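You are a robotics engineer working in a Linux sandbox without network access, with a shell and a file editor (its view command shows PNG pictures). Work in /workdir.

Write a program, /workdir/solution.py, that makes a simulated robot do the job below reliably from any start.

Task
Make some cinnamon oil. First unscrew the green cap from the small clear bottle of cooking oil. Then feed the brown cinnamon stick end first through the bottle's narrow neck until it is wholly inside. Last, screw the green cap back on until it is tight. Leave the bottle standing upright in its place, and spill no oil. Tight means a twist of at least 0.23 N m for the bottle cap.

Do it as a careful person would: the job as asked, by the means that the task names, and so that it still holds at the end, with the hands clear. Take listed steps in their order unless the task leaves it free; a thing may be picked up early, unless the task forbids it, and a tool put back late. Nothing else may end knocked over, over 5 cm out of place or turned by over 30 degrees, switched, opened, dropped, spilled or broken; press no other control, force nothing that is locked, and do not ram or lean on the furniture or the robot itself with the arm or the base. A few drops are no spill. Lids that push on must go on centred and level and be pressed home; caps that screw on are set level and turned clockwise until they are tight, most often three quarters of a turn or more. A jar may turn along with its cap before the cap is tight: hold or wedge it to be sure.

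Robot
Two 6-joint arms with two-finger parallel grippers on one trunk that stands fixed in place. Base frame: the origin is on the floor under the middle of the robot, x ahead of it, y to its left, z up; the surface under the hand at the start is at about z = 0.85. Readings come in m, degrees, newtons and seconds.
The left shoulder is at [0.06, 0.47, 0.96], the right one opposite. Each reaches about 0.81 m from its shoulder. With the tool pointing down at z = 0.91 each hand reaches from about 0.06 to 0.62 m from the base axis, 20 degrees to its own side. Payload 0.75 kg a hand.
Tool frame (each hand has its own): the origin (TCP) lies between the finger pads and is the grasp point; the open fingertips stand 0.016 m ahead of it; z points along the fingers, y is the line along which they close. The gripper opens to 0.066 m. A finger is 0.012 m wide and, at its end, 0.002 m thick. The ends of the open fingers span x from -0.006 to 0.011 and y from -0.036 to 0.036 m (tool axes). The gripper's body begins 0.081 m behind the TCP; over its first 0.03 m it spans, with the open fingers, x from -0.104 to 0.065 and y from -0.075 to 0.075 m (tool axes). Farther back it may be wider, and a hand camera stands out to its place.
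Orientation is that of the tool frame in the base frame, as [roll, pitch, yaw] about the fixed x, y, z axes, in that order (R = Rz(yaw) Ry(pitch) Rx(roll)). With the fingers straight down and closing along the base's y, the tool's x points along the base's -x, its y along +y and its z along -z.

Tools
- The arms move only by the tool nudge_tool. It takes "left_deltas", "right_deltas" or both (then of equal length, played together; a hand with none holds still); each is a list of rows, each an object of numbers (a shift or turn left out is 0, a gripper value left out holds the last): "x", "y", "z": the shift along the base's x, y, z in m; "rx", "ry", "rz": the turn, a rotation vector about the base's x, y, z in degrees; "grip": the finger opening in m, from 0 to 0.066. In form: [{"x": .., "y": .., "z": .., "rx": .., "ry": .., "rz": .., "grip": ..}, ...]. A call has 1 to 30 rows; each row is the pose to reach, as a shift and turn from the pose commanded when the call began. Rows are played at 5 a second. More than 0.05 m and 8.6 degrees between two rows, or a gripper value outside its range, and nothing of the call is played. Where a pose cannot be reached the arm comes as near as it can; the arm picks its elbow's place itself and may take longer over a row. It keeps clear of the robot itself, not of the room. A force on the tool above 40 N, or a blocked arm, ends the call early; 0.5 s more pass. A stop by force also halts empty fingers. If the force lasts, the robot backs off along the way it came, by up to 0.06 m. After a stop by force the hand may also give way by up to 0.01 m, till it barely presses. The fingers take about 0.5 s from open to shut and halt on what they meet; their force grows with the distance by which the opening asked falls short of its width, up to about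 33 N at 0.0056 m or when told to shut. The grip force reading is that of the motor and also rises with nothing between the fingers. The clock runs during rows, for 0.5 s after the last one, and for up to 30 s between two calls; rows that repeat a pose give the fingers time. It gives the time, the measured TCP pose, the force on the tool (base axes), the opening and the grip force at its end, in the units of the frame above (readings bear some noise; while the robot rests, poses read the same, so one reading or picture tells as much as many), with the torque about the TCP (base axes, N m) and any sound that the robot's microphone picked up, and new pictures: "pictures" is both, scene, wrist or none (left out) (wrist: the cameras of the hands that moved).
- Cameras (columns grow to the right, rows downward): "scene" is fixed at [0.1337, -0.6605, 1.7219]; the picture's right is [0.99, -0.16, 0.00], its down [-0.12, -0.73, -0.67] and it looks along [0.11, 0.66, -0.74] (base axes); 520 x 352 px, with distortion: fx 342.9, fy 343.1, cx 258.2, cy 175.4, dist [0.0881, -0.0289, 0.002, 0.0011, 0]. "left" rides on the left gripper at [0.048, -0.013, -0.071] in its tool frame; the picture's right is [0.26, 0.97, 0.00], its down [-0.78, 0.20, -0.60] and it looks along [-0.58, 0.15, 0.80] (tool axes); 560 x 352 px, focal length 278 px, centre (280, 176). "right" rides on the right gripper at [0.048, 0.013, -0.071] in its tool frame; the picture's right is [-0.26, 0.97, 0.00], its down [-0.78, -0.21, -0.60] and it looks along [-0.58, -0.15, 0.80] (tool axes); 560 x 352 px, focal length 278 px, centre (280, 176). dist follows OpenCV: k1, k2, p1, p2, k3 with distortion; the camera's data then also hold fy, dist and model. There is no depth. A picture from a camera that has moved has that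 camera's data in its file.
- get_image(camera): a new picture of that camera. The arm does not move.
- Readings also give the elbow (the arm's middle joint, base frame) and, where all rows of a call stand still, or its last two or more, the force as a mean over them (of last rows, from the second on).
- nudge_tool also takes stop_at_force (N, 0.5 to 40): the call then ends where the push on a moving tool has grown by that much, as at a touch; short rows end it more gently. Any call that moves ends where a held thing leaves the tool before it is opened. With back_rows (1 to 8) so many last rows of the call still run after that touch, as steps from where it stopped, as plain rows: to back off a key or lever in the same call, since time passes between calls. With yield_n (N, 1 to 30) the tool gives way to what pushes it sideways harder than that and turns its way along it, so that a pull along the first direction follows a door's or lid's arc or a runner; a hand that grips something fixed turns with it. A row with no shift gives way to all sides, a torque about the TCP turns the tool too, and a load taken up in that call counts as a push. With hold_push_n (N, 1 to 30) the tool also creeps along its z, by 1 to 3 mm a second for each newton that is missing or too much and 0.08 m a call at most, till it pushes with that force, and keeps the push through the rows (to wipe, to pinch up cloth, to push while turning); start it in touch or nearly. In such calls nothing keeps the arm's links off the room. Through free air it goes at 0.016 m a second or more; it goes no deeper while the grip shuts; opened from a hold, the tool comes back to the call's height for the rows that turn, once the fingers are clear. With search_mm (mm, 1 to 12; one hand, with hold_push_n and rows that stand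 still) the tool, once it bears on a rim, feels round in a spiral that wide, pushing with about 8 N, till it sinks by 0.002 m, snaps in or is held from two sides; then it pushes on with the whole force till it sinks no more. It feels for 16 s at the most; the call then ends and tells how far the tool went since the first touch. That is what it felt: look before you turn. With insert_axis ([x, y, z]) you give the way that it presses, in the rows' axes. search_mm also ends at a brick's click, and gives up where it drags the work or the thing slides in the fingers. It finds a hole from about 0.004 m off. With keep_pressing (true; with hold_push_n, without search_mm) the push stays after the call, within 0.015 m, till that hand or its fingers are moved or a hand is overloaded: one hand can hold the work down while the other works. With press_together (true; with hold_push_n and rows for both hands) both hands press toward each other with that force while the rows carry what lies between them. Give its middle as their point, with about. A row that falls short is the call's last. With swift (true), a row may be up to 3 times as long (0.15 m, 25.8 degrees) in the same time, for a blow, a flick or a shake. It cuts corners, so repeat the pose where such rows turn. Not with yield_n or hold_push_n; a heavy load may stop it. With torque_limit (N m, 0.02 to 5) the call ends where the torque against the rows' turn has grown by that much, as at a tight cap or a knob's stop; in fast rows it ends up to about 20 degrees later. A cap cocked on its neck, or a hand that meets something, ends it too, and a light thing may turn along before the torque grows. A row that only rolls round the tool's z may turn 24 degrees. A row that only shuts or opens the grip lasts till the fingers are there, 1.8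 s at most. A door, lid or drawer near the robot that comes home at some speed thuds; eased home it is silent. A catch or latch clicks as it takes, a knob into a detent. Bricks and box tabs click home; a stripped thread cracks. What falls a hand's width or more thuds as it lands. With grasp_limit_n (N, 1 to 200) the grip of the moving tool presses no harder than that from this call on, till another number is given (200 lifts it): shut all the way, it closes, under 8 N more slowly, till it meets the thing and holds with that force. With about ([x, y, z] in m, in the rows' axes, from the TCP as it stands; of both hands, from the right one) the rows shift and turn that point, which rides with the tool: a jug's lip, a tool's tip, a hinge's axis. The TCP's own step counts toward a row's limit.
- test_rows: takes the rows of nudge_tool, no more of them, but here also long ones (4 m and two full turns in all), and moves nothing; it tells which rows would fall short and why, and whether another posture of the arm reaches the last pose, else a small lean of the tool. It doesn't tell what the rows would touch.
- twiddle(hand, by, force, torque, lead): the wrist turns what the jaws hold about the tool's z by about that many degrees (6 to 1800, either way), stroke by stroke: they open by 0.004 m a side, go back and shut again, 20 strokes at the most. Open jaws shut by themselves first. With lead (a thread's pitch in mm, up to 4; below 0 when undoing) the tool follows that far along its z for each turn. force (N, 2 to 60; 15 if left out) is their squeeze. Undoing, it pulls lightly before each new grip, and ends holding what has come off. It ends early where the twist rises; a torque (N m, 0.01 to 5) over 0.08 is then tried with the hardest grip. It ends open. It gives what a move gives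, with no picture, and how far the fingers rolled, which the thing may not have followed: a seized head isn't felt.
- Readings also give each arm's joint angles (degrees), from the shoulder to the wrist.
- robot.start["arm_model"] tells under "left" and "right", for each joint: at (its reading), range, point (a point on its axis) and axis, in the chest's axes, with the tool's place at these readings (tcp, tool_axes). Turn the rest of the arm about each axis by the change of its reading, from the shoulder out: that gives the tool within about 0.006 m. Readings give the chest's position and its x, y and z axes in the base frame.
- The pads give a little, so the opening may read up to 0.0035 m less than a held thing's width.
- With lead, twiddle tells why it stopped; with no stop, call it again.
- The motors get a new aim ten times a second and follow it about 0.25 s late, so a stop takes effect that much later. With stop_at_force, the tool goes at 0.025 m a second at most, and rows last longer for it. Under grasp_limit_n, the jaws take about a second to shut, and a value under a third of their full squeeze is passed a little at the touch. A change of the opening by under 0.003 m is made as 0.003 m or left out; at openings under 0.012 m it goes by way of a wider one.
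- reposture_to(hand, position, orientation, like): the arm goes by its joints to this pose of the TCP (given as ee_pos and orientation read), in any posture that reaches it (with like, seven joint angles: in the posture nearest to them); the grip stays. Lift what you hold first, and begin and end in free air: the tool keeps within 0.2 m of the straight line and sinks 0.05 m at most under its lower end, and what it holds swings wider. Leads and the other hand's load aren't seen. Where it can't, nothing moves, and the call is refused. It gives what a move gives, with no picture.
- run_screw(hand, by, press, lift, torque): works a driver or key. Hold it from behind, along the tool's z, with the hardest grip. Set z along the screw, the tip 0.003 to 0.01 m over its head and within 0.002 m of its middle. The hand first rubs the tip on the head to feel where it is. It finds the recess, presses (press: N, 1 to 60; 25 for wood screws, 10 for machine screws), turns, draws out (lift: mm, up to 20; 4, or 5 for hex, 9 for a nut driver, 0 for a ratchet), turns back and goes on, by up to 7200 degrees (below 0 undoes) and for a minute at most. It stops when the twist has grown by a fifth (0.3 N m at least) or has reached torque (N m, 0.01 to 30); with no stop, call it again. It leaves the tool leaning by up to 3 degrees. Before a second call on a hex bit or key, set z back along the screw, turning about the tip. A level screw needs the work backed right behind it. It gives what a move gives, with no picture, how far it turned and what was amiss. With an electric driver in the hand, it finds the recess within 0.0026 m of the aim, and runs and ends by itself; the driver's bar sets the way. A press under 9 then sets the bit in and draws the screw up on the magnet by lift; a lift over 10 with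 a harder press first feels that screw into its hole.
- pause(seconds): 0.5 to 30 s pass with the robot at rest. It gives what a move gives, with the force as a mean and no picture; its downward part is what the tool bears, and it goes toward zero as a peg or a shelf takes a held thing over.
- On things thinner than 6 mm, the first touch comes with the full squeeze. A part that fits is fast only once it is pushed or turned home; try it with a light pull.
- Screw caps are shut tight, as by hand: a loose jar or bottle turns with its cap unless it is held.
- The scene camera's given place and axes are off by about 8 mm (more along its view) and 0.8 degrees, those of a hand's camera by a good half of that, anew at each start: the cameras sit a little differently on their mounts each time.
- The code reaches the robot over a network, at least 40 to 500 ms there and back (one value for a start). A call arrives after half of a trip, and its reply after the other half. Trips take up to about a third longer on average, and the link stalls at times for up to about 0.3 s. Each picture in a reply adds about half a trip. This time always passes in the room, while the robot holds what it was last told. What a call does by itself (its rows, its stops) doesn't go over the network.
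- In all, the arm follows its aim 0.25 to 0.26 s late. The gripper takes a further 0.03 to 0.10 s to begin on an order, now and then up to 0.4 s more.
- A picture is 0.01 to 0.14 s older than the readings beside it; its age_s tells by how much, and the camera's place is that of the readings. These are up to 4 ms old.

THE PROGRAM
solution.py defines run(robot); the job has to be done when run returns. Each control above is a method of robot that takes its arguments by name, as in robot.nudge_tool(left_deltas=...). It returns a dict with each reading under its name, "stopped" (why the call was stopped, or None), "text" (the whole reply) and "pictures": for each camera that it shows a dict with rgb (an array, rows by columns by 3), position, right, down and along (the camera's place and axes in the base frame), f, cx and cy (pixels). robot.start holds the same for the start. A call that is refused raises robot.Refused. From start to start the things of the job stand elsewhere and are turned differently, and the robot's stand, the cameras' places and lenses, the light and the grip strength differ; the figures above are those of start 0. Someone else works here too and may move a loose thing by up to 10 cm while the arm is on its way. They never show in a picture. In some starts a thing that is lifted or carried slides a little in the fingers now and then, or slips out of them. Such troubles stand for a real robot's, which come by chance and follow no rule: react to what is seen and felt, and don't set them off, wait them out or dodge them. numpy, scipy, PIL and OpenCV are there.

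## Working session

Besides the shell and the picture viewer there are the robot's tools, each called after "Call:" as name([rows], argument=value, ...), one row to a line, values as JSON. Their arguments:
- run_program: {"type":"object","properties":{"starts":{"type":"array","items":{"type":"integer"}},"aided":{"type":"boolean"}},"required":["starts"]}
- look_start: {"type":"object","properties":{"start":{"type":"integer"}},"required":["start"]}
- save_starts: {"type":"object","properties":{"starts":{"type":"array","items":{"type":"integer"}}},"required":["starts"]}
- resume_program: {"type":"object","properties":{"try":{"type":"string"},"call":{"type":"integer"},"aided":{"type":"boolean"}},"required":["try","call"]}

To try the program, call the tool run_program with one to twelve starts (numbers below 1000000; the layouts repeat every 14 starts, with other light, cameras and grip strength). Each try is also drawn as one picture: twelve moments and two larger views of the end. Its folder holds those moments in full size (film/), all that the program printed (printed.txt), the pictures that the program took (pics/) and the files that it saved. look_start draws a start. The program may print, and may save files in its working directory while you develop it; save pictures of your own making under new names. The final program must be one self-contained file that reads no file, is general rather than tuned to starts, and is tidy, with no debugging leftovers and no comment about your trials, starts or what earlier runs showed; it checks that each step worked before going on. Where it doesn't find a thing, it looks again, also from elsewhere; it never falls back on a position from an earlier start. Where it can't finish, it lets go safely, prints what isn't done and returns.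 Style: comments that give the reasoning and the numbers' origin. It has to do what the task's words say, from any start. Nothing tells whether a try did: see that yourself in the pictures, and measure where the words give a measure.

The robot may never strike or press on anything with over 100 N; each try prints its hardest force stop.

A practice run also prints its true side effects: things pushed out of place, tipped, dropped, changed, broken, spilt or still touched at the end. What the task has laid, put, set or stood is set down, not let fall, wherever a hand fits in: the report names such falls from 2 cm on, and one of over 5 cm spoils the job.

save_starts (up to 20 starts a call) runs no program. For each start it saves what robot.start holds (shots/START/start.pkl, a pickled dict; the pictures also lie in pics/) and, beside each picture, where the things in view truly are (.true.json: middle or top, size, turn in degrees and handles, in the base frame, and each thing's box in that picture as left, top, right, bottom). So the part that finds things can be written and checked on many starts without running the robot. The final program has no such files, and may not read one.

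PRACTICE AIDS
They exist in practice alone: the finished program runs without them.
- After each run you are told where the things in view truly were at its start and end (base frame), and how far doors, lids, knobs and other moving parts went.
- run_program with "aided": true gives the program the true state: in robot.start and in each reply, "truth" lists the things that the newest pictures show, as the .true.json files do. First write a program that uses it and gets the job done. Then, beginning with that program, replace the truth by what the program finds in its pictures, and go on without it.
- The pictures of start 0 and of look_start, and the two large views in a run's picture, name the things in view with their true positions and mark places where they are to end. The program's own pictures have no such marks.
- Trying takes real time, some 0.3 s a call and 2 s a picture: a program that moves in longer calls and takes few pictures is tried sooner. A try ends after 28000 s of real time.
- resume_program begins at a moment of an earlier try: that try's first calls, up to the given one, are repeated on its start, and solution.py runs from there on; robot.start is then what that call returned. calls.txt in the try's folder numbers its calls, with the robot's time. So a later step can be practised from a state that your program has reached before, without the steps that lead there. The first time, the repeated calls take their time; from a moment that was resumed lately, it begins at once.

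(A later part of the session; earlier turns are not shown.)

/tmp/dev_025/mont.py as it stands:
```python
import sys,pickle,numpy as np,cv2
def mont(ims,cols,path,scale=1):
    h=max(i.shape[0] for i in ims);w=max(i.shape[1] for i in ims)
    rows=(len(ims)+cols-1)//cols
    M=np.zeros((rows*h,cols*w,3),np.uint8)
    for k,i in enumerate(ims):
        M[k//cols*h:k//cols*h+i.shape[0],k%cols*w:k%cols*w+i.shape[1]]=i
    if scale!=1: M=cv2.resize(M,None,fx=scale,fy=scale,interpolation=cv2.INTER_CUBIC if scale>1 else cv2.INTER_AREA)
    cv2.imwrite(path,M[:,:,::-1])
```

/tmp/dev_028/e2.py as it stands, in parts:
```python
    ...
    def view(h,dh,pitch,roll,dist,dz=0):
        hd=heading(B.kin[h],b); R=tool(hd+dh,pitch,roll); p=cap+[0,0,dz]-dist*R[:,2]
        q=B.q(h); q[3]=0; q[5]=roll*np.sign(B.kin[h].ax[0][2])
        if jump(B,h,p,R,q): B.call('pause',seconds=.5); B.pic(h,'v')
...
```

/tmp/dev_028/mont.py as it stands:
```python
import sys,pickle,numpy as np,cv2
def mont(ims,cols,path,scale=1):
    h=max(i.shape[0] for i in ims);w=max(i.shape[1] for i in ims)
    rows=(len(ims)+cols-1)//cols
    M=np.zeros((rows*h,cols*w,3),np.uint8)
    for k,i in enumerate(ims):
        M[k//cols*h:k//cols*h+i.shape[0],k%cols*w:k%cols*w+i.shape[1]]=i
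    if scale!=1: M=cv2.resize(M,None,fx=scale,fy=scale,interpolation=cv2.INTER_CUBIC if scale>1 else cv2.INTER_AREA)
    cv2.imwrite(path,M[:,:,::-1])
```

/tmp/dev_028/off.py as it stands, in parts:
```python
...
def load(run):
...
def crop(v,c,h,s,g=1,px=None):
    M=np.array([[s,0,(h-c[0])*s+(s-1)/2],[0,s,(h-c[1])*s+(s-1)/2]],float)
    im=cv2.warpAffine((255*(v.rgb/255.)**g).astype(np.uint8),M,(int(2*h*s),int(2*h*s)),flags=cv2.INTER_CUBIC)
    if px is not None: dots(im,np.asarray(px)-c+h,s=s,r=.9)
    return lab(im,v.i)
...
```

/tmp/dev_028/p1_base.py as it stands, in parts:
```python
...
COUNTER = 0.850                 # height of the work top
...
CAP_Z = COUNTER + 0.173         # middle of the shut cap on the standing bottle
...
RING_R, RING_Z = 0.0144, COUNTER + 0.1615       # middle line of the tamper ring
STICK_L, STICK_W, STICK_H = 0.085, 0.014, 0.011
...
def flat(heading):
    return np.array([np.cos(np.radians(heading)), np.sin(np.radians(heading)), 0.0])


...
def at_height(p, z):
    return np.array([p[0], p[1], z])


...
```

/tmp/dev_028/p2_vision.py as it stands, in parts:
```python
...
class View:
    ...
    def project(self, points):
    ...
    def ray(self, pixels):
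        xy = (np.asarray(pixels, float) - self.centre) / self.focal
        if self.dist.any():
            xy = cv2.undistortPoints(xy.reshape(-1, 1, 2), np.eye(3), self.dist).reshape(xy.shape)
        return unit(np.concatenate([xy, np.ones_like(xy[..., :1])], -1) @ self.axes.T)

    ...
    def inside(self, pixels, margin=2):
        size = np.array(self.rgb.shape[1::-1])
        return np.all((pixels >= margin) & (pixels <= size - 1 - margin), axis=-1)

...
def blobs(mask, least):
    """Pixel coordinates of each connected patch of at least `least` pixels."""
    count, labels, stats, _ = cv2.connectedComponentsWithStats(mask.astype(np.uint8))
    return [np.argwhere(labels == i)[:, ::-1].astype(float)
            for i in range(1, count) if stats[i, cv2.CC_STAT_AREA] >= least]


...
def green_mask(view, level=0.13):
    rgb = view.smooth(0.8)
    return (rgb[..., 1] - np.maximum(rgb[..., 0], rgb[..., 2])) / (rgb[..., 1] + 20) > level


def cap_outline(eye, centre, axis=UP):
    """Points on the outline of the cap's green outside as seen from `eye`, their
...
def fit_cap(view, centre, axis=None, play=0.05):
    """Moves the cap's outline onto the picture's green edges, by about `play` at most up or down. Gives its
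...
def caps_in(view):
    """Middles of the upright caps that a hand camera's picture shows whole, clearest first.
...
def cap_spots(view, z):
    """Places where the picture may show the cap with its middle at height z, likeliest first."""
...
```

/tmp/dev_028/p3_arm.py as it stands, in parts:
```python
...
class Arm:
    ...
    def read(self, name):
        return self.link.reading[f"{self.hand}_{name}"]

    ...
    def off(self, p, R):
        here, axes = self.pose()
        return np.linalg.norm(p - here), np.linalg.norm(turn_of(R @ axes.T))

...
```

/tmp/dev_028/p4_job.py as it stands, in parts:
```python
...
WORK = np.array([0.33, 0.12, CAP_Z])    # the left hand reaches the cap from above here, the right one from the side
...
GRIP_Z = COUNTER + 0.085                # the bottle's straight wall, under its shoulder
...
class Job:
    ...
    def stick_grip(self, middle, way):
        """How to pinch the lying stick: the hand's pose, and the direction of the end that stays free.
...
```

View /workdir/runs/030_start61/film.png

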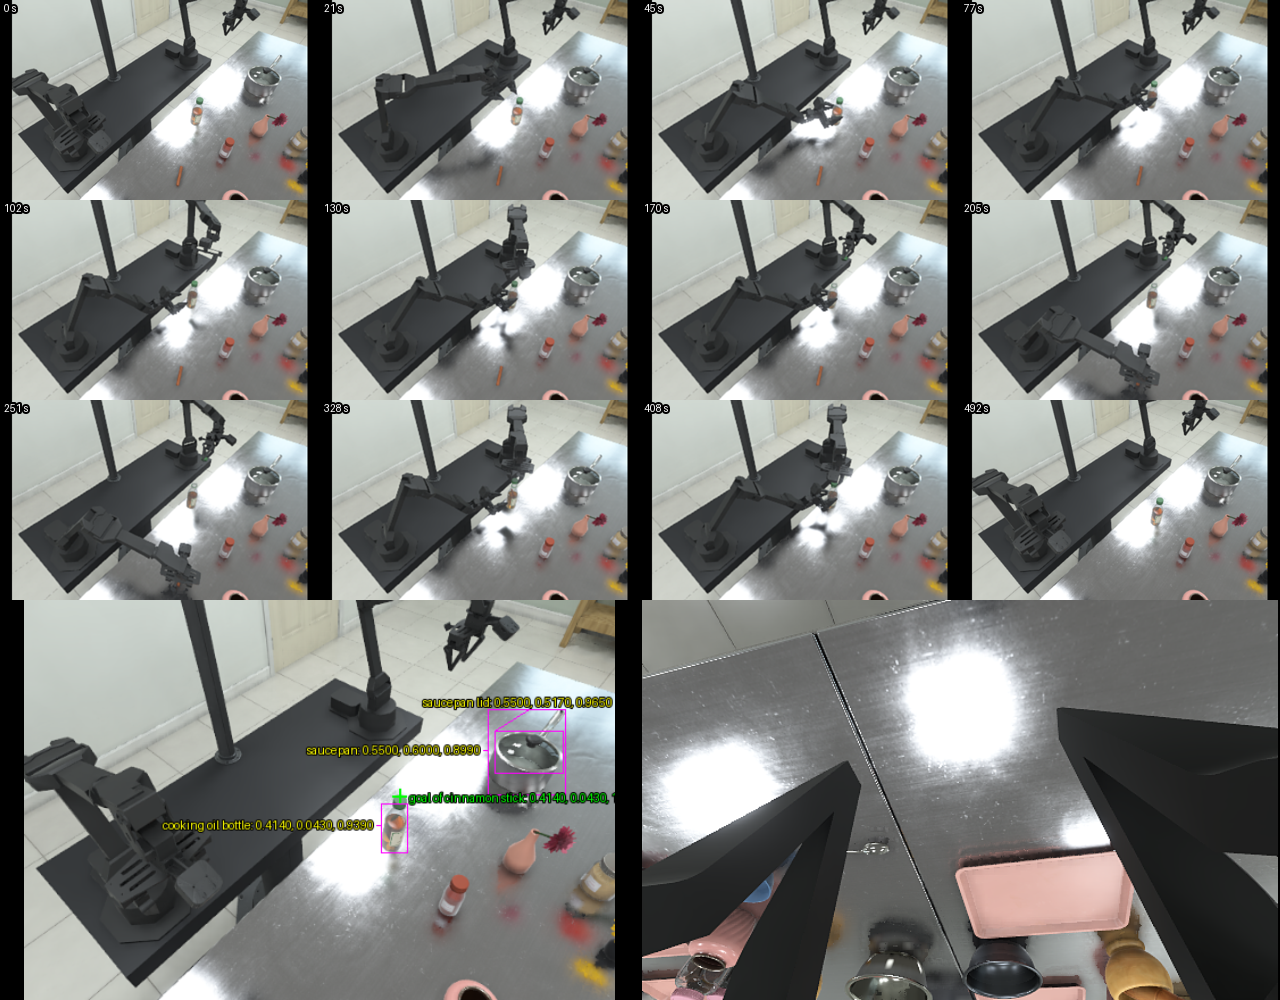

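```bash
cd /workdir && grep -v "go fine" runs/030_start54/dbg.txt | cut -c1-170 | sed -n 1,90p; cat dev/off.py
```

```text
[0 0s] ===== check_cameras call 0
[4 3s] left mount [ 9.   0.7 -2.9] [ 0.2 -0.   0.4] 0.975
[8 6s] right mount [-4.1 -0.9 -1.2] [ 0.5 -0.4  0.6] 0.975
[8 6s] ===== fetch_bottle call 4
[9 6s] go right [ 45. -36. 107.  -0.  91.  -0.] 1 room 0.027
[13 9s] guess [ 520.2  106.  1005.6]
[13 9s] go right [51. 24. 52. -0. 64. -0.] 1 room 0.027
[17 12s] right [ 527.6   80.9 1014.3] [ 530.8   84.3 1023. ] worst 0.1 [-0.  -0.2 -0.1 -0.1 -1.  -0.1] [0.  0.  0.4] [-0. -0. -0.]
[17 12s] go right [51. 46. 19. -1. 75. 71.] 1 room 0.027
[21 15s] right [ 525.2   79.6 1025.6] [ 523.5   77.3 1023. ] worst 1.3 [ 0.  -0.4  0.   0.   0.   0.2] [-0.  -0.   0.8] [ 0.1  0.1 -0. ]
[21 15s] go right [ 48.  40.  33.   1.  68. -72.] 1 room 0.027
[25 19s] right [ 523.5   75.9 1023. ] [ 523.3   76.  1023. ] worst 1.3 [-0.  -0.5 -0.  -0.   0.3  0.7] [ 0.  -0.   0.9] [-0.1 -0.  -0. ]
[25 19s] go right [ 33.  25. 100. -65. -43.  49.] 1 room 0.027
[29 23s] right [ 529.6   80.2 1023.7] [ 524.6   77.7 1023. ] worst 1.3 [-0.  -0.5  0.3  0.  -0.4  1.1] [ 0.  -0.   0.9] [-0.1  0.  -0.1]
[29 23s] go right [ 67.  25.  99.  65. -42. -51.] 1 room 0.027
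[33 28s] right [ 530.1   86.1 1025.8] [ 524.1   79.2 1023. ] worst 2.0 [ 0.  -0.5  0.5  0.3 -0.8  1.8] [ 0.  -0.   0.5] [-0.1  0.  -0.4]
[33 28s] go right [ 50.  22. 116.  -0. -42.  -2.] 1 room 0.027
[37 31s] right [ 527.8   84.2 1025.7] [ 524.   79. 1023.] worst 2.0 [-0.  -0.5  0.5  0.3 -0.8  2. ] [-0.  -0.   0.7] [-0.1  0.1 -0.6]
[37 31s] go right [ 50.  39.  93.  -0. -36.  -2.] 1 room 0.025
[43 35s] before bottle [ 522.6   78.2 1021.6] moved 1.6 coo(524,78,939 y-79 t0) cin(350,-227,856 y55 t0) bot(524,78,1023 y-78 t0)
[51 44s] bottle grip 0.0506 33.0 coo(523,79,939 y-78 t1) cin(350,-227,856 y55 t0) bot(522,79,1024 y-78 t1)
[61 49s] stage 0.92 [522.2  77.4 953.2] coo(522,78,957 y-78 t0) cin(350,-227,856 y55 t0) bot(522,79,1042 y-78 t0)
[66 52s] stage 0.88 [483.6  87.8 946.4] coo(484,89,951 y-75 t1) cin(350,-227,856 y55 t0) bot(483,90,1035 y-75 t1)
[71 55s] stage 0.88 [444.2  94.4 951.1] coo(444,96,956 y-72 t0) cin(350,-227,856 y55 t0) bot(444,96,1040 y-72 t0)
[76 58s] stage 0.86 [407.5 103.7 949.4] coo(407,105,954 y-69 t1) cin(350,-227,856 y55 t0) bot(406,106,1039 y-69 t1)
[81 62s] stage 0.87 [368.6 112.9 951.6] coo(369,114,957 y-66 t1) cin(350,-227,856 y55 t0) bot(368,115,1041 y-66 t1)
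[86 65s] stage 0.88 [328.9 119.1 951.9] coo(329,121,957 y-63 t0) cin(350,-227,856 y55 t0) bot(328,121,1042 y-63 t0)
[98 76s] set down [329.4 120.3 933.8] 0.0506 coo(329,122,939 y-63 t0) cin(350,-227,856 y55 t0) bot(328,122,1024 y-63 t0)
[110 85s] go right [ 45. -35. 106.  -0.  92.  -2.] 1 room 0.025
[115 90s] go right [ 75. -35. 106.  -0.  92.  -2.] 1 room 0.027
[119 92s] guess [ 338.6  151.4 1009.2]
[119 92s] go right [66. 11. 72. -0. 58. -2.] 1 room 0.027
[123 95s] right [ 330.8  125.4 1018.8] [ 333.7  129.3 1023. ] worst 0.1 [ 0.  -0.2 -0.2 -0.  -1.1 -0. ] [0.  0.  0.5] [-0. -0. -0.]
[123 95s] go right [67. 21. 63. -1. 57. 72.] 1 room 0.027
[127 98s] right [ 332.4  125.8 1026. ] [ 336.2  125.8 1023. ] worst 0.9 [-0.  -0.1 -0.1 -0.7 -1.3  0.3] [0.  0.  0.2] [ 0.1 -0.1 -0. ]
[127 98s] go right [ 63.  21.  64.   2.  57. -72.] 1 room 0.027
[131 102s] right [ 335.8  124.7 1021.2] [ 331.9  123.9 1023. ] worst 0.9 [ 0.  -0.3 -0.2  0.  -0.5  1.7] [-0.   0.   0.6] [ 0.1 -0.3 -0. ]
[131 102s] go right [ 46.  16. 115. -63. -47.  42.] 1 room 0.027
[135 106s] right [ 331.5  128.1 1024. ] [ 331.7  124.2 1023. ] worst 1.1 [ 0.  -0.2 -0.3  0.1 -0.5  1.9] [-0.  -0.   0.3] [ 0.1 -0.3 -0.1]
[135 106s] go right [ 85.  16. 115.  63. -47. -46.] 1 room 0.027
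[139 110s] right [ 335.2  132.1 1025.6] [ 331.3  125.  1023. ] worst 1.9 [ 0.  -0.2 -0.2  0.3 -0.8  2.5] [-0.  -0.  -0.5] [ 0.1 -0.2 -0.4]
[139 110s] go right [ 65.  13. 132.  -0. -49.  -3.] 1 room 0.027
[143 114s] right [ 331.8  126.3 1024. ] [ 331.1  124.6 1023. ] worst 1.9 [-0.  -0.2 -0.1  0.3 -0.8  2.6] [ 0.   0.  -0.2] [ 0.1 -0.2 -0.5]
[143 114s] go right [ 65.  30. 111.  -0. -45.  -3.] 1 room 0.025
[148 116s] go right [ 45. -36. 107.  -0.  92.  -3.] 1 room 0.024
[153 121s] go right [ 75. -36. 107.  -0.  92.  -3.] 1 room 0.027
[157 123s] guess [ 344.6  155.5 1013.2]
[157 123s] go right [66. 12. 70. -0. 59. -3.] 1 room 0.027
[161 126s] right [ 331.8  126.8 1021.4] [ 332.9  127.8 1023. ] worst 0.1 [-0.  -0.2 -0.2 -0.  -1.  -0. ] [0.  0.  0.4] [-0. -0. -0.]
[161 126s] go right [67. 21. 64. -1. 57. 72.] 1 room 0.027
[165 129s] right [ 331.8  125.1 1025.5] [ 334.9  125.4 1023. ] worst 0.7 [ 0.  -0.1 -0.1 -0.6 -1.2  0.3] [-0.  -0.   0.2] [ 0.1 -0.1 -0. ]
[165 129s] go right [ 63.  21.  64.   2.  57. -72.] 1 room 0.027
[169 133s] right [ 334.9  125.2 1021.3] [ 332.3  123.5 1023. ] worst 0.7 [ 0.  -0.3 -0.2 -0.1 -0.5  1.3] [-0.   0.   0.6] [ 0.1 -0.3 -0. ]
[169 133s] go right [ 46.  16. 115. -63. -47.  42.] 1 room 0.027
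[173 137s] right [ 330.7  128.1 1023.1] [ 331.3  124.6 1023. ] worst 1.0 [-0.  -0.2 -0.2  0.2 -0.6  1.3] [ 0.  -0.   0.3] [ 0.1 -0.2 -0.1]
[173 137s] go right [ 85.  16. 115.  63. -47. -45.] 1 room 0.027
[177 141s] right [ 334.3  131.1 1025.1] [ 331.   125.2 1023. ] worst 1.6 [-0.  -0.2 -0.1  0.3 -0.9  1.9] [-0.  -0.  -0.3] [ 0.1 -0.2 -0.3]
[177 141s] go right [ 66.  13. 132.  -0. -49.  -2.] 1 room 0.027
[181 145s] right [ 331.8  127.4 1024.6] [ 330.7  124.6 1023. ] worst 1.6 [-0.  -0.2 -0.   0.3 -0.9  2.1] [-0.   0.   0.2] [ 0.1 -0.1 -0.4]
[181 145s] go right [ 66.  30. 111.  -0. -45.  -2.] 1 room 0.025
[186 147s] go right [ 45. -36. 107.  -0.  92.  -2.] 1 room 0.024
[191 152s] go right [ 75. -36. 107.  -0.  92.  -2.] 1 room 0.027
[195 155s] guess [ 341.   155.6 1013.4]
[195 155s] go right [66. 12. 71. -0. 58. -2.] 1 room 0.027
[199 158s] right [ 331.7  127.  1020.2] [ 333.3  128.5 1023. ] worst 0.1 [ 0.  -0.2 -0.2 -0.  -1.1 -0. ] [ 0.  -0.   0.5] [-0. -0. -0.]
[199 158s] go right [67. 21. 63. -1. 57. 72.] 1 room 0.027
[203 160s] right [ 332.2  126.2 1025.9] [ 334.5  127.9 1023. ] worst 0.7 [-0.  -0.  -0.1 -0.2 -1.6  0.4] [0.  0.  0.1] [ 0.  -0.1 -0. ]
[203 160s] go right [ 64.  21.  63.   2.  57. -72.] 1 room 0.027
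[207 164s] right [ 334.8  126.5 1021.9] [ 332.4  125.  1023. ] worst 0.7 [ 0.  -0.2 -0.2  0.1 -0.8  1.7] [-0.   0.   0.5] [-0.1 -0.3 -0. ]
[207 164s] go right [ 46.  16. 114. -63. -47.  42.] 1 room 0.027
[211 168s] right [ 330.4  126.9 1024.5] [ 332.   124.2 1023. ] worst 0.9 [-0.  -0.2 -0.4  0.1 -0.4  1.9] [0.  0.  0.2] [-0.1 -0.3 -0.1]
[211 168s] go right [ 85.  16. 115.  63. -47. -46.] 1 room 0.027
[215 173s] right [ 333.8  131.9 1025.8] [ 331.1  124.8 1023. ] worst 1.6 [-0.  -0.2 -0.2  0.3 -0.8  2.4] [ 0.   0.  -0.7] [-0.1 -0.3 -0.4]
[215 173s] go right [ 65.  13. 132.  -0. -49.  -2.] 1 room 0.027
[219 176s] right [ 331.7  125.9 1024.1] [ 330.9  124.3 1023. ] worst 1.6 [-0.  -0.3 -0.1  0.3 -0.8  2.4] [ 0.   0.  -0.3] [-0.2 -0.3 -0.5]
[219 176s] go right [ 65.  30. 111.  -0. -45.  -2.] 1 room 0.025
[223 178s] before bottle [ 330.1  122.6 1021.1] moved 1.8 coo(330,122,939 y-63 t0) cin(350,-227,856 y55 t0) bot(330,122,1023 y-63 t0)
[223 178s] go left [ 52. -29. 111.   0.  64.  -0.] 1 room 0.027
[227 181s] left [ 326.8  121.5 1020. ] [ 330.1  122.6 1023. ] worst 0.1 [-0.  -0.1 -0.1 -0.4 -0.3  0.1] [0.3 0.6 0.2] [-0.  0. -0.]
[227 181s] go left [ 67. -13. 105. -24.  62.  46.] 1 room 0.027
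[231 184s] left [ 330.1  123.9 1022.8] [ 330.2  122.7 1023. ] worst 0.2 [ 0.  -0.  -0.  -0.8 -0.4  0.1] [-0.9 -0.3  0.1] [ 0. -0. -0.]
[231 184s] go left [ 37. -13. 105.  25.  62. -47.] 1 room 0.027
[235 187s] left [ 331.5  122.1 1022.3] [ 330.2  122.7 1023. ] worst 0.3 [ 0.1 -0.1 -0.1 -0.9 -0.3  0.8] [-1.6 -0.5  0.1] [-0. -0.  0.]
[235 187s] go left [ 52.  20.  50.   1. 110.  -1.] 1 room 0.027
[239 190s] left [ 329.3  123.8 1021.7] [ 330.1  122.8 1023. ] worst 0.6 [ 0.1 -0.3  0.4 -0.9 -0.5  0.9] [-0.3 -2.1  0.7] [-0.1 -0.  -0.1]
[239 190s] go left [  52.   17.   66.    1.   98. -111.] 1 room 0.025
[243 193s] left [ 331.7  122.7 1024.4] [ 330.2  122.7 1023. ] worst 0.7 [ 0.1 -0.3  0.4 -0.9 -0.6  1. ] [-0.9 -1.5  0.9] [-0.4 -0.  -0.1]
[243 193s] go left [ 52.  17.  65.   1.  98. 109.] 1 room 0.021
[247 198s] left [ 329.8  122.2 1024. ] [ 330.2  122.7 1023. ] worst 0.7 [ 0.1 -0.3  0.4 -0.9 -0.6  0.9] [-0.8 -1.5  0.8] [-0.5 -0.1 -0.1]
[247 198s] ===== unscrew call 123
import sys,glob,pickle,os; sys.path.insert(0,'/workdir/dev')
from mont import mont
for _f in sorted(glob.glob('/workdir/dev/p[0-9]_*.py')): exec(compile(open(_f).read(),_f,'exec'))
np.set_printoptions(suppress=True,linewidth=200,precision=4)
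def dbg(*a): print(*a)
def keep(*a,**k): pass
def rundir(run): return sorted(glob.glob(f'/workdir/runs/{run}*'))[-1] if not glob.glob(f'/workdir/runs/{run}') else f'/workdir/runs/{run}'
def load(run):
    L=pickle.load(open(rundir(run)+'/log.pkl','rb')); V={}
    for i,(n,kw,r) in enumerate(L):
        for c,p in (r.get('pictures') or {}).items():
            v=View(p); v.name=c; v.i=i; v.kw={}; V[i if n!='start' or c=='scene' else (-1 if c=='left' else -2)]=v
            if c!='scene':
                for n2,k2,_ in L[i+1:i+4]:
                    if n2=='keep' and k2['tag']=='view' and k2['pic'] is p: v.origin,v.axes,v.kw=k2['origin'],k2['axes'],k2
    return L,V
def dots(im,px,col=(255,0,0),s=1,r=.6):
    for u in np.atleast_2d(px):
        if np.all(np.abs(u)<1e4): cv2.circle(im,tuple(np.round(((u+.5)*s-.5)*16).astype(int)),int(16*r),col,-1,cv2.LINE_AA,4)
def lab(im,t): cv2.putText(im,str(t),(4,14),0,0.45,(255,255,0),1); return im
def crop(v,c,h,s,g=1,px=None):
    M=np.array([[s,0,(h-c[0])*s+(s-1)/2],[0,s,(h-c[1])*s+(s-1)/2]],float)
    im=cv2.warpAffine((255*(v.rgb/255.)**g).astype(np.uint8),M,(int(2*h*s),int(2*h*s)),flags=cv2.INTER_CUBIC)
    if px is not None: dots(im,np.asarray(px)-c+h,s=s,r=.9)
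    return lab(im,v.i)
if __name__=='__main__':
    L,V=load(sys.argv[1])
    if len(sys.argv)==2: print(' '.join(f'{i}{v.name[0]}' for i,v in V.items())); sys.exit()
    sel=eval(sys.argv[2]); ks=list(V)
    mont([lab(V[k].rgb.copy(),f'{k} {V[k].name}') for k in sel],int(sys.argv[3]) if len(sys.argv)>3 else 3,'/workdir/dev/m.png',float(sys.argv[4]) if len(sys.argv)>4 else 1)
```

```bash
cd /workdir && python3 dev/off.py 030_start54 | cut -c1-400; python3 dev/off.py 030_start54 "[42,108,146,184,222,183-41]" 2 1 2>&1 | tail -2
```

```text
0s -2r -1l 1l 3l 5r 7r 9s 11r 15r 19r 23r 27r 31r 35r 41r 52r 59r 64r 69r 74r 79r 84r 107r 110s 112r 115s 117r 121r 125r 129r 133r 137r 141r 145r 148s 150r 153s 155r 159r 163r 167r 171r 175r 179r 183r 186s 188r 191s 193r 197r 201r 205r 209r 213r 217r 221r 225l 229l 233l 237l 241l 245l 248r 256l 263l 268l 273l 278l 283l 288l 302l 316r 320s 322r 326r 330r 335r 354l 359l 365l 370l 386l 400r 403r 407l
              ~^^^
KeyError: 42
```

```bash
cd /workdir && cat > /tmp/t.py <<'E'
import sys; sys.path.insert(0,'/workdir/dev')
exec(open('/workdir/dev/off.py').read().split("if __name__")[0])
L,V=load('030_start54')
ims=[]
for k in (41,107,145,183,221):
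    v=V[k]; c=v.project(np.array([.523,.078,CAP_Z]) if k==41 else np.array([.3305,.123,CAP_Z]))
    ims.append(crop(v,c,50,4,0.6))
    for level in (0.13,0.07):
        mask = cv2.morphologyEx(green_mask(v, level).astype(np.uint8), cv2.MORPH_CLOSE, np.ones((3, 3)))
        for blob in blobs(mask,120):
            hull = cv2.moments(cv2.convexHull(blob.astype(np.float32)))
            print(k,level,len(blob),round(hull['m00']),v.inside(blob).all(),blob.mean(0).round())
    print(k,caps_in(v), fit_cap(v,np.array([.523,.078,CAP_Z]) if k==41 else np.array([.3305,.123,CAP_Z])))
mont(ims,3,'/workdir/dev/m.png',1)
E
python3 /tmp/t.py
```

```text
41 0.13 155 242 True [291.  99.]
41 0.07 430 812 True [285. 100.]
41 0.07 898 1303 True [316. 228.]
41 [array([0.5226, 0.0782, 1.0216])] (array([0.5225, 0.0782, 1.0215]), array([0., 0., 1.]), np.float64(0.862676056338028))
107 0.13 181 340 True [280.  97.]
107 0.13 131 168 True [323. 225.]
107 0.07 444 835 True [285.  95.]
107 0.07 902 1034 True [316. 223.]
107 [] (array([0.3282, 0.1209, 1.0196]), array([-0.,  0.,  1.]), np.float64(0.7922535211267604))
145 0.13 161 268 True [278. 106.]
145 0.07 439 860 True [286. 102.]
145 0.07 868 1020 True [315. 230.]
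145 [] (array([0.3299, 0.1222, 1.0207]), array([-0.,  0.,  1.]), np.float64(0.7746478873239435))
183 0.13 156 256 True [279. 106.]
183 0.07 443 868 True [287. 103.]
183 0.07 873 1002 True [317. 230.]
183 [] (array([0.3295, 0.1229, 1.021 ]), array([-0.,  0.,  1.]), np.float64(0.8098591549295773))
221 0.13 166 272 True [281. 102.]
221 0.07 442 822 True [287.  99.]
221 0.07 879 1032 True [317. 228.]
221 [array([0.3301, 0.1226, 1.0211])] (array([0.33  , 0.1224, 1.0209]), array([0., 0., 1.]), np.float64(0.7570422535211266))
```

View /workdir/dev/m.png

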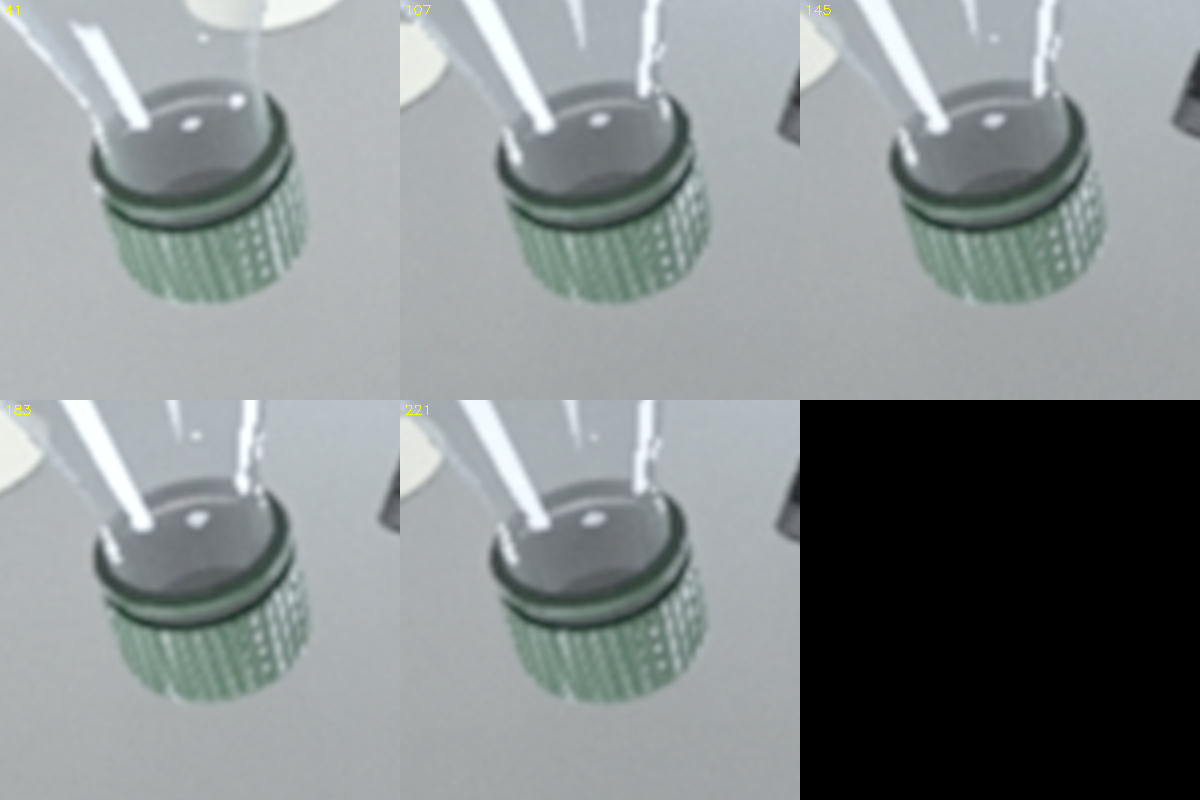

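```bash
cd /workdir && cat > /tmp/t.py <<'E'
import sys; sys.path.insert(0,'/workdir/dev')
exec(open('/workdir/dev/off.py').read().split("if __name__")[0])
import multiprocessing as mp, re
def dbg(*a): pass
def cands(view,levels=(0.13,0.07,0.045)):
    out=[]
    for level in levels:
        mask = cv2.morphologyEx(green_mask(view, level).astype(np.uint8), cv2.MORPH_CLOSE, np.ones((3, 3)))
        for blob in blobs(mask, 120):
            hull = cv2.moments(cv2.convexHull(blob.astype(np.float32)))
            if not view.inside(blob).all() or hull["m00"] < 100: continue
            fill=len(blob)/hull["m00"]
            if fill<0.3: continue
            way, distance = view.ray(np.array([hull["m10"], hull["m01"]]) / hull["m00"]), 0.15
            for _ in range(3):
                outline = view.project(cap_outline(view.origin, view.origin + distance * way)[0])
                distance *= np.sqrt(cv2.contourArea(cv2.convexHull(outline.astype(np.float32))) / hull["m00"])
            if 0.05 < distance < 0.6:
                c,_,s=fit_cap(view, view.origin + distance * way); out.append((level,fill,c,s))
    return out
def one(d):
    run=os.path.basename(d); L,V=load(run); res=[]
    for k,v in V.items():
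        if v.name!='right' or not v.kw: continue
        p,R=v.kw['p'],v.kw['R']
        if abs(p[2]-GRIP_Z)<0.006 and abs(R[2,2]+0.087)<0.03 and v.kw['opening']>0.06:
            exp=at_height(p+0.065*R[:,2],CAP_Z)
            tr=L[k][2].get('truth') or []
            caps=[x for x in tr if x['name']=='bottle cap' and abs(x['size'][0]-.032)<.0011 and abs(x['size'][2]-.016)<.0011]
            on=any(abs(x['centre'][2]-1.025)<0.006 for x in caps)
            c,_,s=fit_cap(v,exp)
            res.append((run,k,on,exp,cands(v),c,s))
    return res
ds=[d for r in ('023','024','029','030','028') for d in sorted(glob.glob(f'/workdir/runs/{r}_*'))]
with mp.Pool(8) as P: R=sum(P.map(one,ds),[])
pickle.dump(R,open('/tmp/faces.pkl','wb'))
print(len(R),sum(r[2] for r in R))
for name,sel in (('now',lambda l,f:l>0.06 and f>0.6),('fill.4',lambda l,f:l>0.06 and f>0.4),('3 levels',lambda l,f:f>0.6),('both',lambda l,f:f>0.4)):
    miss=[];false=[];sh=[]
    for run,k,on,exp,cs,c,s in R:
        good=[x for x in cs if sel(x[0],x[1]) and abs(x[2][2]-CAP_Z)<0.04 and np.linalg.norm((x[2]-exp)[:2])<0.15]
        best=max([x[3] for x in good],default=0)
        if on: sh.append(best)
        if on and best<=0.65: miss.append((run,k,round(best,2)))
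        if not on and best>0.45: false.append((run,k,round(best,2)))
    print(name,'miss',miss,'false',false,np.sort(sh)[:12].round(2))
print('direct on',np.sort([r[6] for r in R if r[2]])[:12].round(2),'off',np.sort([r[6] for r in R if not r[2]])[-12:].round(2))
E
nproc; time python3 /tmp/t.py
```

```text
2
279 161
now miss [('023_start18', 376, np.float64(0.61)), ('024_start36', 35, 0), ('029_start41', 305, 0), ('030_start54', 107, np.float64(0.64)), ('030_start54', 145, np.float64(0.55)), ('030_start54', 183, 0)] false [] [0.   0.   0.   0.55 0.61 0.64 0.65 0.65 0.66 0.66 0.67 0.67]
fill.4 miss [('023_start18', 376, np.float64(0.61)), ('024_start36', 35, 0), ('029_start41', 305, 0), ('030_start54', 107, np.float64(0.64)), ('030_start54', 145, np.float64(0.55)), ('030_start54', 183, 0)] false [('023_start25', 167, np.float64(0.62)), ('024_start26', 310, np.float64(0.49)), ('024_start26', 359, np.float64(0.58)), ('024_start27', 253, np.float64(0.47)), ('024_start31', 239, np.float64(0.51)), ('030_start49', 273, np.float64(0.46)), ('030_start55', 269, np.float64(0.45)), ('028_start0', 407, np.float64(0.48)), ('028_start2', 430, np.float64(0.49))] [0.   0.   0.   0.55 0.61 0.64 0.65 0.65 0.66 0.66 0.67 0.67]
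3 levels miss [('023_start18', 376, np.float64(0.61)), ('029_start41', 305, 0)] false [] [0.   0.61 0.65 0.65 0.66 0.67 0.67 0.68 0.69 0.69 0.7  0.7 ]
both miss [('023_start18', 376, np.float64(0.61)), ('029_start41', 305, np.float64(0.35))] false [('023_start25', 167, np.float64(0.62)), ('023_start7', 311, np.float64(0.51)), ('024_start26', 310, np.float64(0.49)), ('024_start26', 359, np.float64(0.58)), ('024_start26', 413, np.float64(0.48)), ('024_start27', 253, np.float64(0.47)), ('024_start31', 239, np.float64(0.51)), ('024_start37', 270, np.float64(0.46)), ('029_start38', 262, np.float64(0.47)), ('029_start38', 407, np.float64(0.51)), ('030_start49', 273, np.float64(0.46)), ('030_start54', 403, np.float64(0.47)), ('030_start55', 269, np.float64(0.45)), ('028_start0', 407, np.float64(0.48)), ('028_start2', 430, np.float64(0.5))] [0.35 0.61 0.65 0.65 0.66 0.67 0.67 0.68 0.69 0.69 0.7  0.71]
direct on [0.36 0.61 0.64 0.65 0.65 0.67 0.67 0.68 0.69 0.69 0.7  0.7 ] off [0.56 0.56 0.56 0.56 0.57 0.57 0.57 0.58 0.59 0.6  0.6  0.62]
real	1m1.965s
user	1m55.492s
sys	0m5.012s
```

```bash
cd /workdir && cat > /tmp/t2.py <<'E'
src=open('/tmp/t.py').read().split('def one(d)')[0]; exec(src)
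def one(d):
    run=os.path.basename(d); L,V=load(run); res=[]
    txt=open(d+'/dbg.txt').read()
    for m in re.finditer(r'^\[(\d+) \d+s\] (?:right|left|before bottle) \[([^\]]*)\]',txt,re.M):
        i=int(m.group(1)); seen=np.array(m.group(2).split(),float)/1e3
        if abs(seen[2]-RING_Z)<0.003 and 'before' in m.group(0): continue
        k=max(k for k in V if k<=i); v=V[k]
        if not v.kw: continue
        res.append((run,k,seen,cands(v)))
    return res
ds=[d for r in ('024','029','030') for d in sorted(glob.glob(f'/workdir/runs/{r}_*'))]
with mp.Pool(2) as P: R=sum(P.map(one,ds),[])
print(len(R)); D=[]; other=[]
for run,k,seen,cs in R:
    good=[x for x in cs if x[1]>0.6 and x[3]>0.55 and abs(x[2][2]-CAP_Z)<0.04 and np.linalg.norm((x[2]-seen)[:2])<0.15]
    if not good: print('none',run,k); continue
    b=max(good,key=lambda x:x[3]); d=np.linalg.norm(b[2]-seen); D.append(d)
    if d>0.002: print(run,k,b[0],round(b[3],2),((b[2]-seen)*1e3).round(1))
    other+=[(round(x[3],2),run,k,x[0],(x[2]*1e3).round()) for x in cs if x[1]>0.6 and np.linalg.norm(x[2]-seen)>0.02 and x[3]>0.45]
print(np.percentile(D,[50,90,99])); 
for o in sorted(other,key=lambda o:-o[0])[:20]: print(o)
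E
time python3 /tmp/t2.py
```

```text
607
[0.     0.0001 0.0001]
(np.float64(1.0), '030_start54', 23, 0.07, array([ 614.,  693., 1053.]))
(np.float64(1.0), '030_start54', 23, 0.045, array([ 613.,  692., 1053.]))
(np.float64(0.98), '030_start54', 159, 0.07, array([ 456.,  709., 1097.]))
(np.float64(0.97), '030_start54', 588, 0.07, array([ 454.,  714., 1097.]))
(np.float64(0.97), '030_start54', 588, 0.045, array([ 454.,  712., 1097.]))
(np.float64(0.95), '029_start42', 11, 0.07, array([ 456.,  582., 1139.]))
(np.float64(0.94), '030_start54', 121, 0.07, array([ 445.,  700., 1092.]))
(np.float64(0.94), '030_start54', 121, 0.045, array([ 445.,  699., 1092.]))
(np.float64(0.91), '029_start44', 19, 0.045, array([ 631.,  604., 1091.]))
(np.float64(0.91), '030_start54', 197, 0.07, array([ 453.,  719., 1094.]))
(np.float64(0.91), '030_start54', 197, 0.045, array([ 452.,  716., 1094.]))
(np.float64(0.9), '024_start26', 19, 0.07, array([ 626.,  687., 1070.]))
(np.float64(0.88), '024_start31', 11, 0.07, array([ 465.,  626., 1116.]))
(np.float64(0.84), '024_start26', 23, 0.07, array([609., 608., 954.]))
(np.float64(0.84), '024_start33', 11, 0.045, array([ 525.,  571., 1132.]))
(np.float64(0.83), '024_start26', 31, 0.045, array([901., 585., 993.]))
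(np.float64(0.79), '030_start54', 159, 0.045, array([ 371.,  436., 1116.]))
(np.float64(0.78), '024_start32', 65, 0.13, array([ 453.,  312., 1270.]))
(np.float64(0.77), '029_start40', 19, 0.07, array([1083.,  859.,  973.]))
(np.float64(0.75), '029_start40', 19, 0.045, array([1077.,  848.,  974.]))
real	1m13.481s
user	2m12.965s
sys	0m6.316s
```

```bash
cd /workdir && cat > /tmp/t3.py <<'E'
import sys; sys.path.insert(0,'/workdir/dev')
exec(open('/workdir/dev/off.py').read().split("if __name__")[0])
for d in sorted(glob.glob('/workdir/runs/030_*')):
    L,V=load(os.path.basename(d))
    t=[x for x in L[0][2]['truth'] if 'cooking' in x['name']][0]['centre']
    for k,v in V.items():
        if v.name=='right' and v.kw and k<30 and abs(v.kw['R'][2,2]+0.951)<0.01:
            print(os.path.basename(d),k,np.round(t[:2],3),[s[:2].round(3) for s in cap_spots(v,CAP_Z)],[c.round(3) for c in caps_in(v)])
E
python3 /tmp/t3.py
```

```text
030_start49 11 [ 0.37  -0.008] [array([0.371, 0.014])] [array([0.41 , 0.077, 0.994]), array([0.41 , 0.077, 0.994])]
030_start49 24 [ 0.37  -0.008] [array([ 0.34, -0.03])] [array([ 0.358, -0.006,  1.01 ]), array([ 0.358, -0.006,  1.011])]
030_start50 11 [0.423 0.092] [array([0.415, 0.061])] []
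030_start50 16 [0.423 0.092] [array([0.39 , 0.036])] []
030_start50 21 [0.423 0.092] [array([0.405, 0.068])] [array([0.465, 0.117, 0.979]), array([0.465, 0.118, 0.979])]
030_start52 11 [0.324 0.022] [array([0.332, 0.003])] [array([0.445, 0.24 , 0.919]), array([0.443, 0.236, 0.921])]
030_start52 24 [0.324 0.022] [array([0.332, 0.015])] [array([0.341, 0.025, 1.018]), array([0.341, 0.025, 1.018])]
030_start54 11 [0.524 0.078] [array([0.483, 0.058])] [array([0.52 , 0.106, 1.006])]
030_start55 11 [0.444 0.06 ] [array([0.457, 0.109])] [array([0.443, 0.087, 1.033])]
030_start57 11 [0.497 0.099] [array([0.524, 0.118])] [array([0.516, 0.109, 1.027])]
030_start61 11 [0.412 0.045] [array([0.446, 0.094])] [array([0.429, 0.066, 1.035]), array([0.429, 0.065, 1.035])]
```

```bash
cd /workdir && cat > /tmp/t4.py <<'E'
import pickle,glob,os,numpy as np
for d in sorted(glob.glob('/workdir/runs/0[12]*')+glob.glob('/workdir/runs/03*')):
    try: L=pickle.load(open(d+'/log.pkl','rb'))
    except Exception as e: continue
    last={}; W={'left':0.066,'right':0.066}
    for i,(n,kw,r) in enumerate(L):
        if 'truth' not in r: continue
        for x in r['truth']:
            if 'cinn' in x['name'] or 'cooking' in x['name']:
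                c=np.array(x['centre']); nm=x['name'][:4]
                if nm in last:
                    c0,i0=last[nm]
                    held=any(rr.get('right_gripper_force',0)>5 and rr.get('right_gripper_width',1)<0.06 for _,_,rr in L[max(i0-6,0):i+1])
                    if np.linalg.norm((c-c0)[:2])>0.02 and not held and abs(c[2]-c0[2])<0.01: print(os.path.basename(d),nm,i0,i,'t',r.get('t'),(c0*1e3).round(),(c*1e3).round())
                last[nm]=c,i
E
timeout 500 python3 /tmp/t4.py
```

```text
015_start0 cinn 9 10 t 125.1 [463. -24. 856.] [514.  36. 856.]
016_start0 cinn 9 10 t 124.7 [463. -24. 856.] [514.  36. 856.]
017_start0 cinn 9 10 t 124.8 [463. -24. 856.] [514.  36. 856.]
018_start0 cinn 9 10 t 124.8 [463. -24. 856.] [514.  36. 856.]
020_start3 cinn 120 121 t 114.1 [ 398. -294.  856.] [ 448. -313.  856.]
020_start7 cinn 119 121 t 112.5 [ 464. -282.  856.] [ 468. -231.  856.]
021_start19 cinn 123 125 t 111.1 [ 524. -243.  856.] [ 476. -279.  856.]
023_start12 cinn 183 186 t 156.2 [ 350. -227.  856.] [ 329. -238.  856.]
023_start12 cinn 186 187 t 157.0 [ 329. -238.  856.] [ 302. -253.  856.]
023_start17 cinn 165 166 t 150.4 [ 398. -294.  856.] [ 401. -212.  856.]
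023_start25 cinn 174 177 t 154.0 [ 429. -101.  856.] [ 409. -121.  856.]
023_start25 cinn 177 178 t 154.9 [ 409. -121.  856.] [ 374. -155.  856.]
024_start29 cinn 186 189 t 158.2 [477. -46. 856.] [397. -13. 856.]
024_start35 cinn 253 254 t 218.4 [ 380. -120.  856.] [357. -35. 856.]
024_start37 cinn 188 191 t 159.7 [455. -54. 856.] [411. -31. 856.]
024_start37 cinn 191 192 t 160.5 [411. -31. 856.] [376. -12. 856.]
029_start40 cinn 266 267 t 263.0 [ 345. -226.  856.] [ 263. -218.  856.]
029_start41 cinn 195 198 t 164.6 [ 418. -160.  856.] [ 334. -141.  856.]
029_start42 cinn 169 172 t 164.2 [459. -28. 856.] [482. -30. 856.]
029_start42 cinn 172 173 t 165.2 [482. -30. 856.] [559. -35. 856.]
029_start46 cinn 122 123 t 112.0 [ 466. -178.  856.] [ 562. -177.  856.]
029_start47 cinn 173 176 t 145.2 [ 524. -243.  856.] [ 566. -202.  856.]
```

```bash
cd /workdir && for f in $(grep -l "left the tool" runs/02[0-4]*/dbg.txt runs/029*/dbg.txt runs/030*/dbg.txt); do echo "== $f"; grep -v "go fine" $f | grep -B3 -A6 "STOPPED" | grep -E "stick grip|stick up|go right|STOPPED|TROUBLE|stick guess|SOUND|before bottle" | cut -c1-210 | sed 's/the commanded pose is now the measured one//'; done 2>/dev/null | head -120
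```

```text
== runs/020_start7/dbg.txt
[162 143s] stick up 0.013 [-68.3   0.1  24.3] coo(322,133,939 y-87 t0) cin(460,-229,889 y-5 t25) bot(298,223,1127 y155 t52)
[162 143s] go right [47. 16. 85. 89. 48. 85.] 1 room 0.027
[163 145s] STOPPED reposture_to stopped (right hand): the held thing left the tool; 
== runs/023_start12/dbg.txt
[215 178s] stick up 0.013 [-60.6   0.6  24.2] coo(331,121,939 y-62 t0) cin(298,-261,899 y54 t22) bot(313,212,1125 y177 t52)
[215 178s] go right [47. 16. 86. 87. 49. 80.] 1 room 0.027
[216 181s] STOPPED reposture_to stopped (right hand): the held thing left the tool; 
[216 181s] TROUBLE stopped (right hand): the held thing left the tool;  coo(331,121,939 y-62 t0) cin(254,-194,856 y19 t0) bot(313,212,1125 y177 t52)
[218 183s] go right [ 65.  30. 111.  -0. -45.  -3.] 2 room 0.025
[223 188s] before bottle [ 333.   123.4 1011.3] moved 0.2 coo(331,121,939 y-62 t0) cin(254,-194,856 y19 t0) bot(313,212,1125 y177 t52)
== runs/023_start7/dbg.txt
[195 165s] go right [ 46.  16.  86. -89. -48. -98.] 1 room 0.027
[196 168s] STOPPED reposture_to stopped (right hand): the held thing left the tool; 
[196 168s] SOUND heard: thud
[196 168s] TROUBLE stopped (right hand): the held thing left the tool;  coo(319,132,939 y-87 t0) cin(557,-56,856 y138 t180) bot(300,221,1120 y157 t51)
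[198 170s] go right [ 65.  30. 111.   4. -46.  -0.] 2 room 0.025
[203 173s] before bottle [ 332.4  123.8 1012.7] moved 0.2 coo(319,132,939 y-87 t0) cin(557,-56,856 y138 t180) bot(300,221,1120 y157 t51)
== runs/024_start30/dbg.txt
[306 270s] stick grip 0.0133 13.5 coo(326,122,939 y-150 t0) cin(455,-162,856 y49 t0) bot(308,210,1125 y80 t52)
[308 273s] go right [46. 16. 99.  2. 55.  1.] 1 room 0.027
[309 274s] STOPPED reposture_to stopped (right hand): the held thing left the tool; 
[309 274s] TROUBLE stopped (right hand): the held thing left the tool;  coo(326,122,939 y-150 t0) cin(361,-94,856 y39 t123) bot(308,210,1125 y80 t52)
[311 276s] go right [ 65.  29. 112.   2. -46.   1.] 2 room 0.025
[318 283s] before bottle [ 331.6  119.6 1011.8] moved 0.4 coo(326,122,939 y-150 t0) cin(361,-94,856 y39 t123) bot(308,211,1125 y80 t52)
== runs/024_start35/dbg.txt
[195 159s] stick grip 0.0132 13.4 coo(318,130,939 y-88 t0) cin(464,-282,856 y-11 t0) bot(300,219,1126 y154 t52)
[197 162s] go right [46. 16. 99.  4. 55. -0.] 1 room 0.027
[198 164s] STOPPED reposture_to stopped (right hand): the held thing left the tool; 
[198 164s] TROUBLE stopped (right hand): the held thing left the tool;  coo(318,130,939 y-88 t0) cin(389,-132,856 y25 t180) bot(300,219,1126 y154 t52)
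[200 165s] go right [ 65.  29. 112.   4. -46.  -0.] 2 room 0.025
[205 170s] before bottle [ 331.1  122.2 1012.2] moved 0.9 coo(318,130,939 y-88 t0) cin(389,-132,856 y25 t180) bot(300,219,1127 y154 t52)
== runs/029_start47/dbg.txt
[229 188s] stick grip 0.0103 14.4 coo(326,127,939 y126 t0) cin(577,-197,855 y105 t0) bot(306,217,1121 y13 t51)
[230 190s] STOPPED nudge_tool stopped in row 4 (right hand): the held thing left the tool; 
[230 190s] TROUBLE stopped in row 4 (right hand): the held thing left the tool;  coo(326,127,939 y126 t0) cin(577,-197,856 y105 t0) bot(306,217,1120 y13 t51)
[234 194s] go right [ 65.  29. 112.   3. -47.   2.] 2 room 0.025
[241 201s] before bottle [ 331.5  121.6 1012.3] moved 0.6 coo(326,127,939 y126 t0) cin(577,-197,856 y105 t0) bot(306,217,1120 y13 t51)
== runs/030_start57/dbg.txt
[295 241s] stick up 0.0125 [ 0.7125  0.7017 -0.    ] coo(341,117,939 y160 t0) cin(393,-137,891 y46 t17) bot(321,208,1124 y28 t52)
[295 241s] go right [46. 16. 87. 86. 47. 82.] 1 room 0.027
[296 242s] STOPPED reposture_to stopped (right hand): the held thing left the tool; 
[296 242s] TROUBLE stopped (right hand): the held thing left the tool;  coo(341,117,939 y160 t0) cin(396,-141,856 y48 t123) bot(321,208,1124 y28 t52)
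[298 244s] go right [ 65.  29. 112.  -2. -47.  -0.] 2 room 0.025
[305 250s] before bottle [ 333.5  121.5 1012.3] moved 0.4 coo(341,117,939 y160 t0) cin(396,-141,856 y48 t123) bot(321,208,1124 y28 t52)
== runs/030_start61/dbg.txt
[218 213s] stick grip 0.0116 13.0 coo(328,124,939 y127 t0) cin(525,-242,855 y116 t0) bot(309,214,1125 y5 t52)
[219 215s] STOPPED nudge_tool stopped in row 3 (right hand): the held thing left the tool; 
[219 215s] TROUBLE stopped in row 3 (right hand): the held thing left the tool;  coo(328,124,939 y127 t0) cin(525,-242,856 y116 t0) bot(308,214,1125 y5 t51)
[227 224s] go right [ 65.  29. 112.   3. -47.   2.] 2 room 0.025
[236 234s] before bottle [ 333.1  118.9 1012.7] moved 0.1 coo(328,124,939 y127 t0) cin(525,-242,856 y116 t0) bot(308,213,1126 y5 t51)
```

```bash
cd /workdir && cat > /tmp/t5.py <<'E'
import sys; sys.path.insert(0,'/workdir/dev')
exec(open('/workdir/dev/off.py').read().split("if __name__")[0])
import multiprocessing as mp
L=pickle.load(open('/workdir/runs/029_start46/log.pkl','rb'))
class Rb: start=L[0][2]
job=Job(Rb()); 
def cell(a):
    x,y,b=a; job.bottle=b; s=''
    n=0;e=0
    for h in (10,70,130):
        try: p,R,free=job.stick_grip(np.array([x,y,COUNTER+STICK_H/2]),flat(h)); n+=1; e+=free is not None
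        except Trouble: pass
    return f'{n}{e}'
xs=np.arange(0.60,0.2,-0.05); ys=np.arange(0.27,-0.12,-0.05)
for b in (WORK,None):
    with mp.Pool(2) as P: r=P.map(cell,[(x,y,b) for x in xs for y in ys])
    print('     '+' '.join('%5.2f'%y for y in ys))
    for i,x in enumerate(xs): print('%.2f '%x+' '.join('%5s'%c for c in r[i*len(ys):(i+1)*len(ys)]))
E
time timeout 560 python3 /tmp/t5.py
```

```text
      0.27  0.22  0.17  0.12  0.07  0.02 -0.03 -0.08
0.60    00    00    00    00    00    00    20    32
0.55    00    00    00    00    00    20    32    32
0.50    00    00    00    00    30    32    32    32
0.45    00    00    00    20    31    32    32    33
0.40    00    00    00    00    20    32    33    33
0.35    00    00    00    00    00    32    33    33
0.30    00    00    00    00    00    31    33    33
0.25    00    20    00    21    32    33    33    33
      0.27  0.22  0.17  0.12  0.07  0.02 -0.03 -0.08
0.60    00    00    00    00    00    00    20    32
0.55    00    00    00    00    00    20    32    32
0.50    00    00    00    00    30    32    32    32
0.45    00    00    00    30    31    32    32    33
0.40    00    00    20    31    32    33    33    33
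0.35    00    00    30    31    33    33    33    33
0.30    00    00    31    32    33    33    33    33
0.25    00    30    31    33    33    33    33    33
real	0m20.508s
user	0m38.729s
sys	0m0.234s
```

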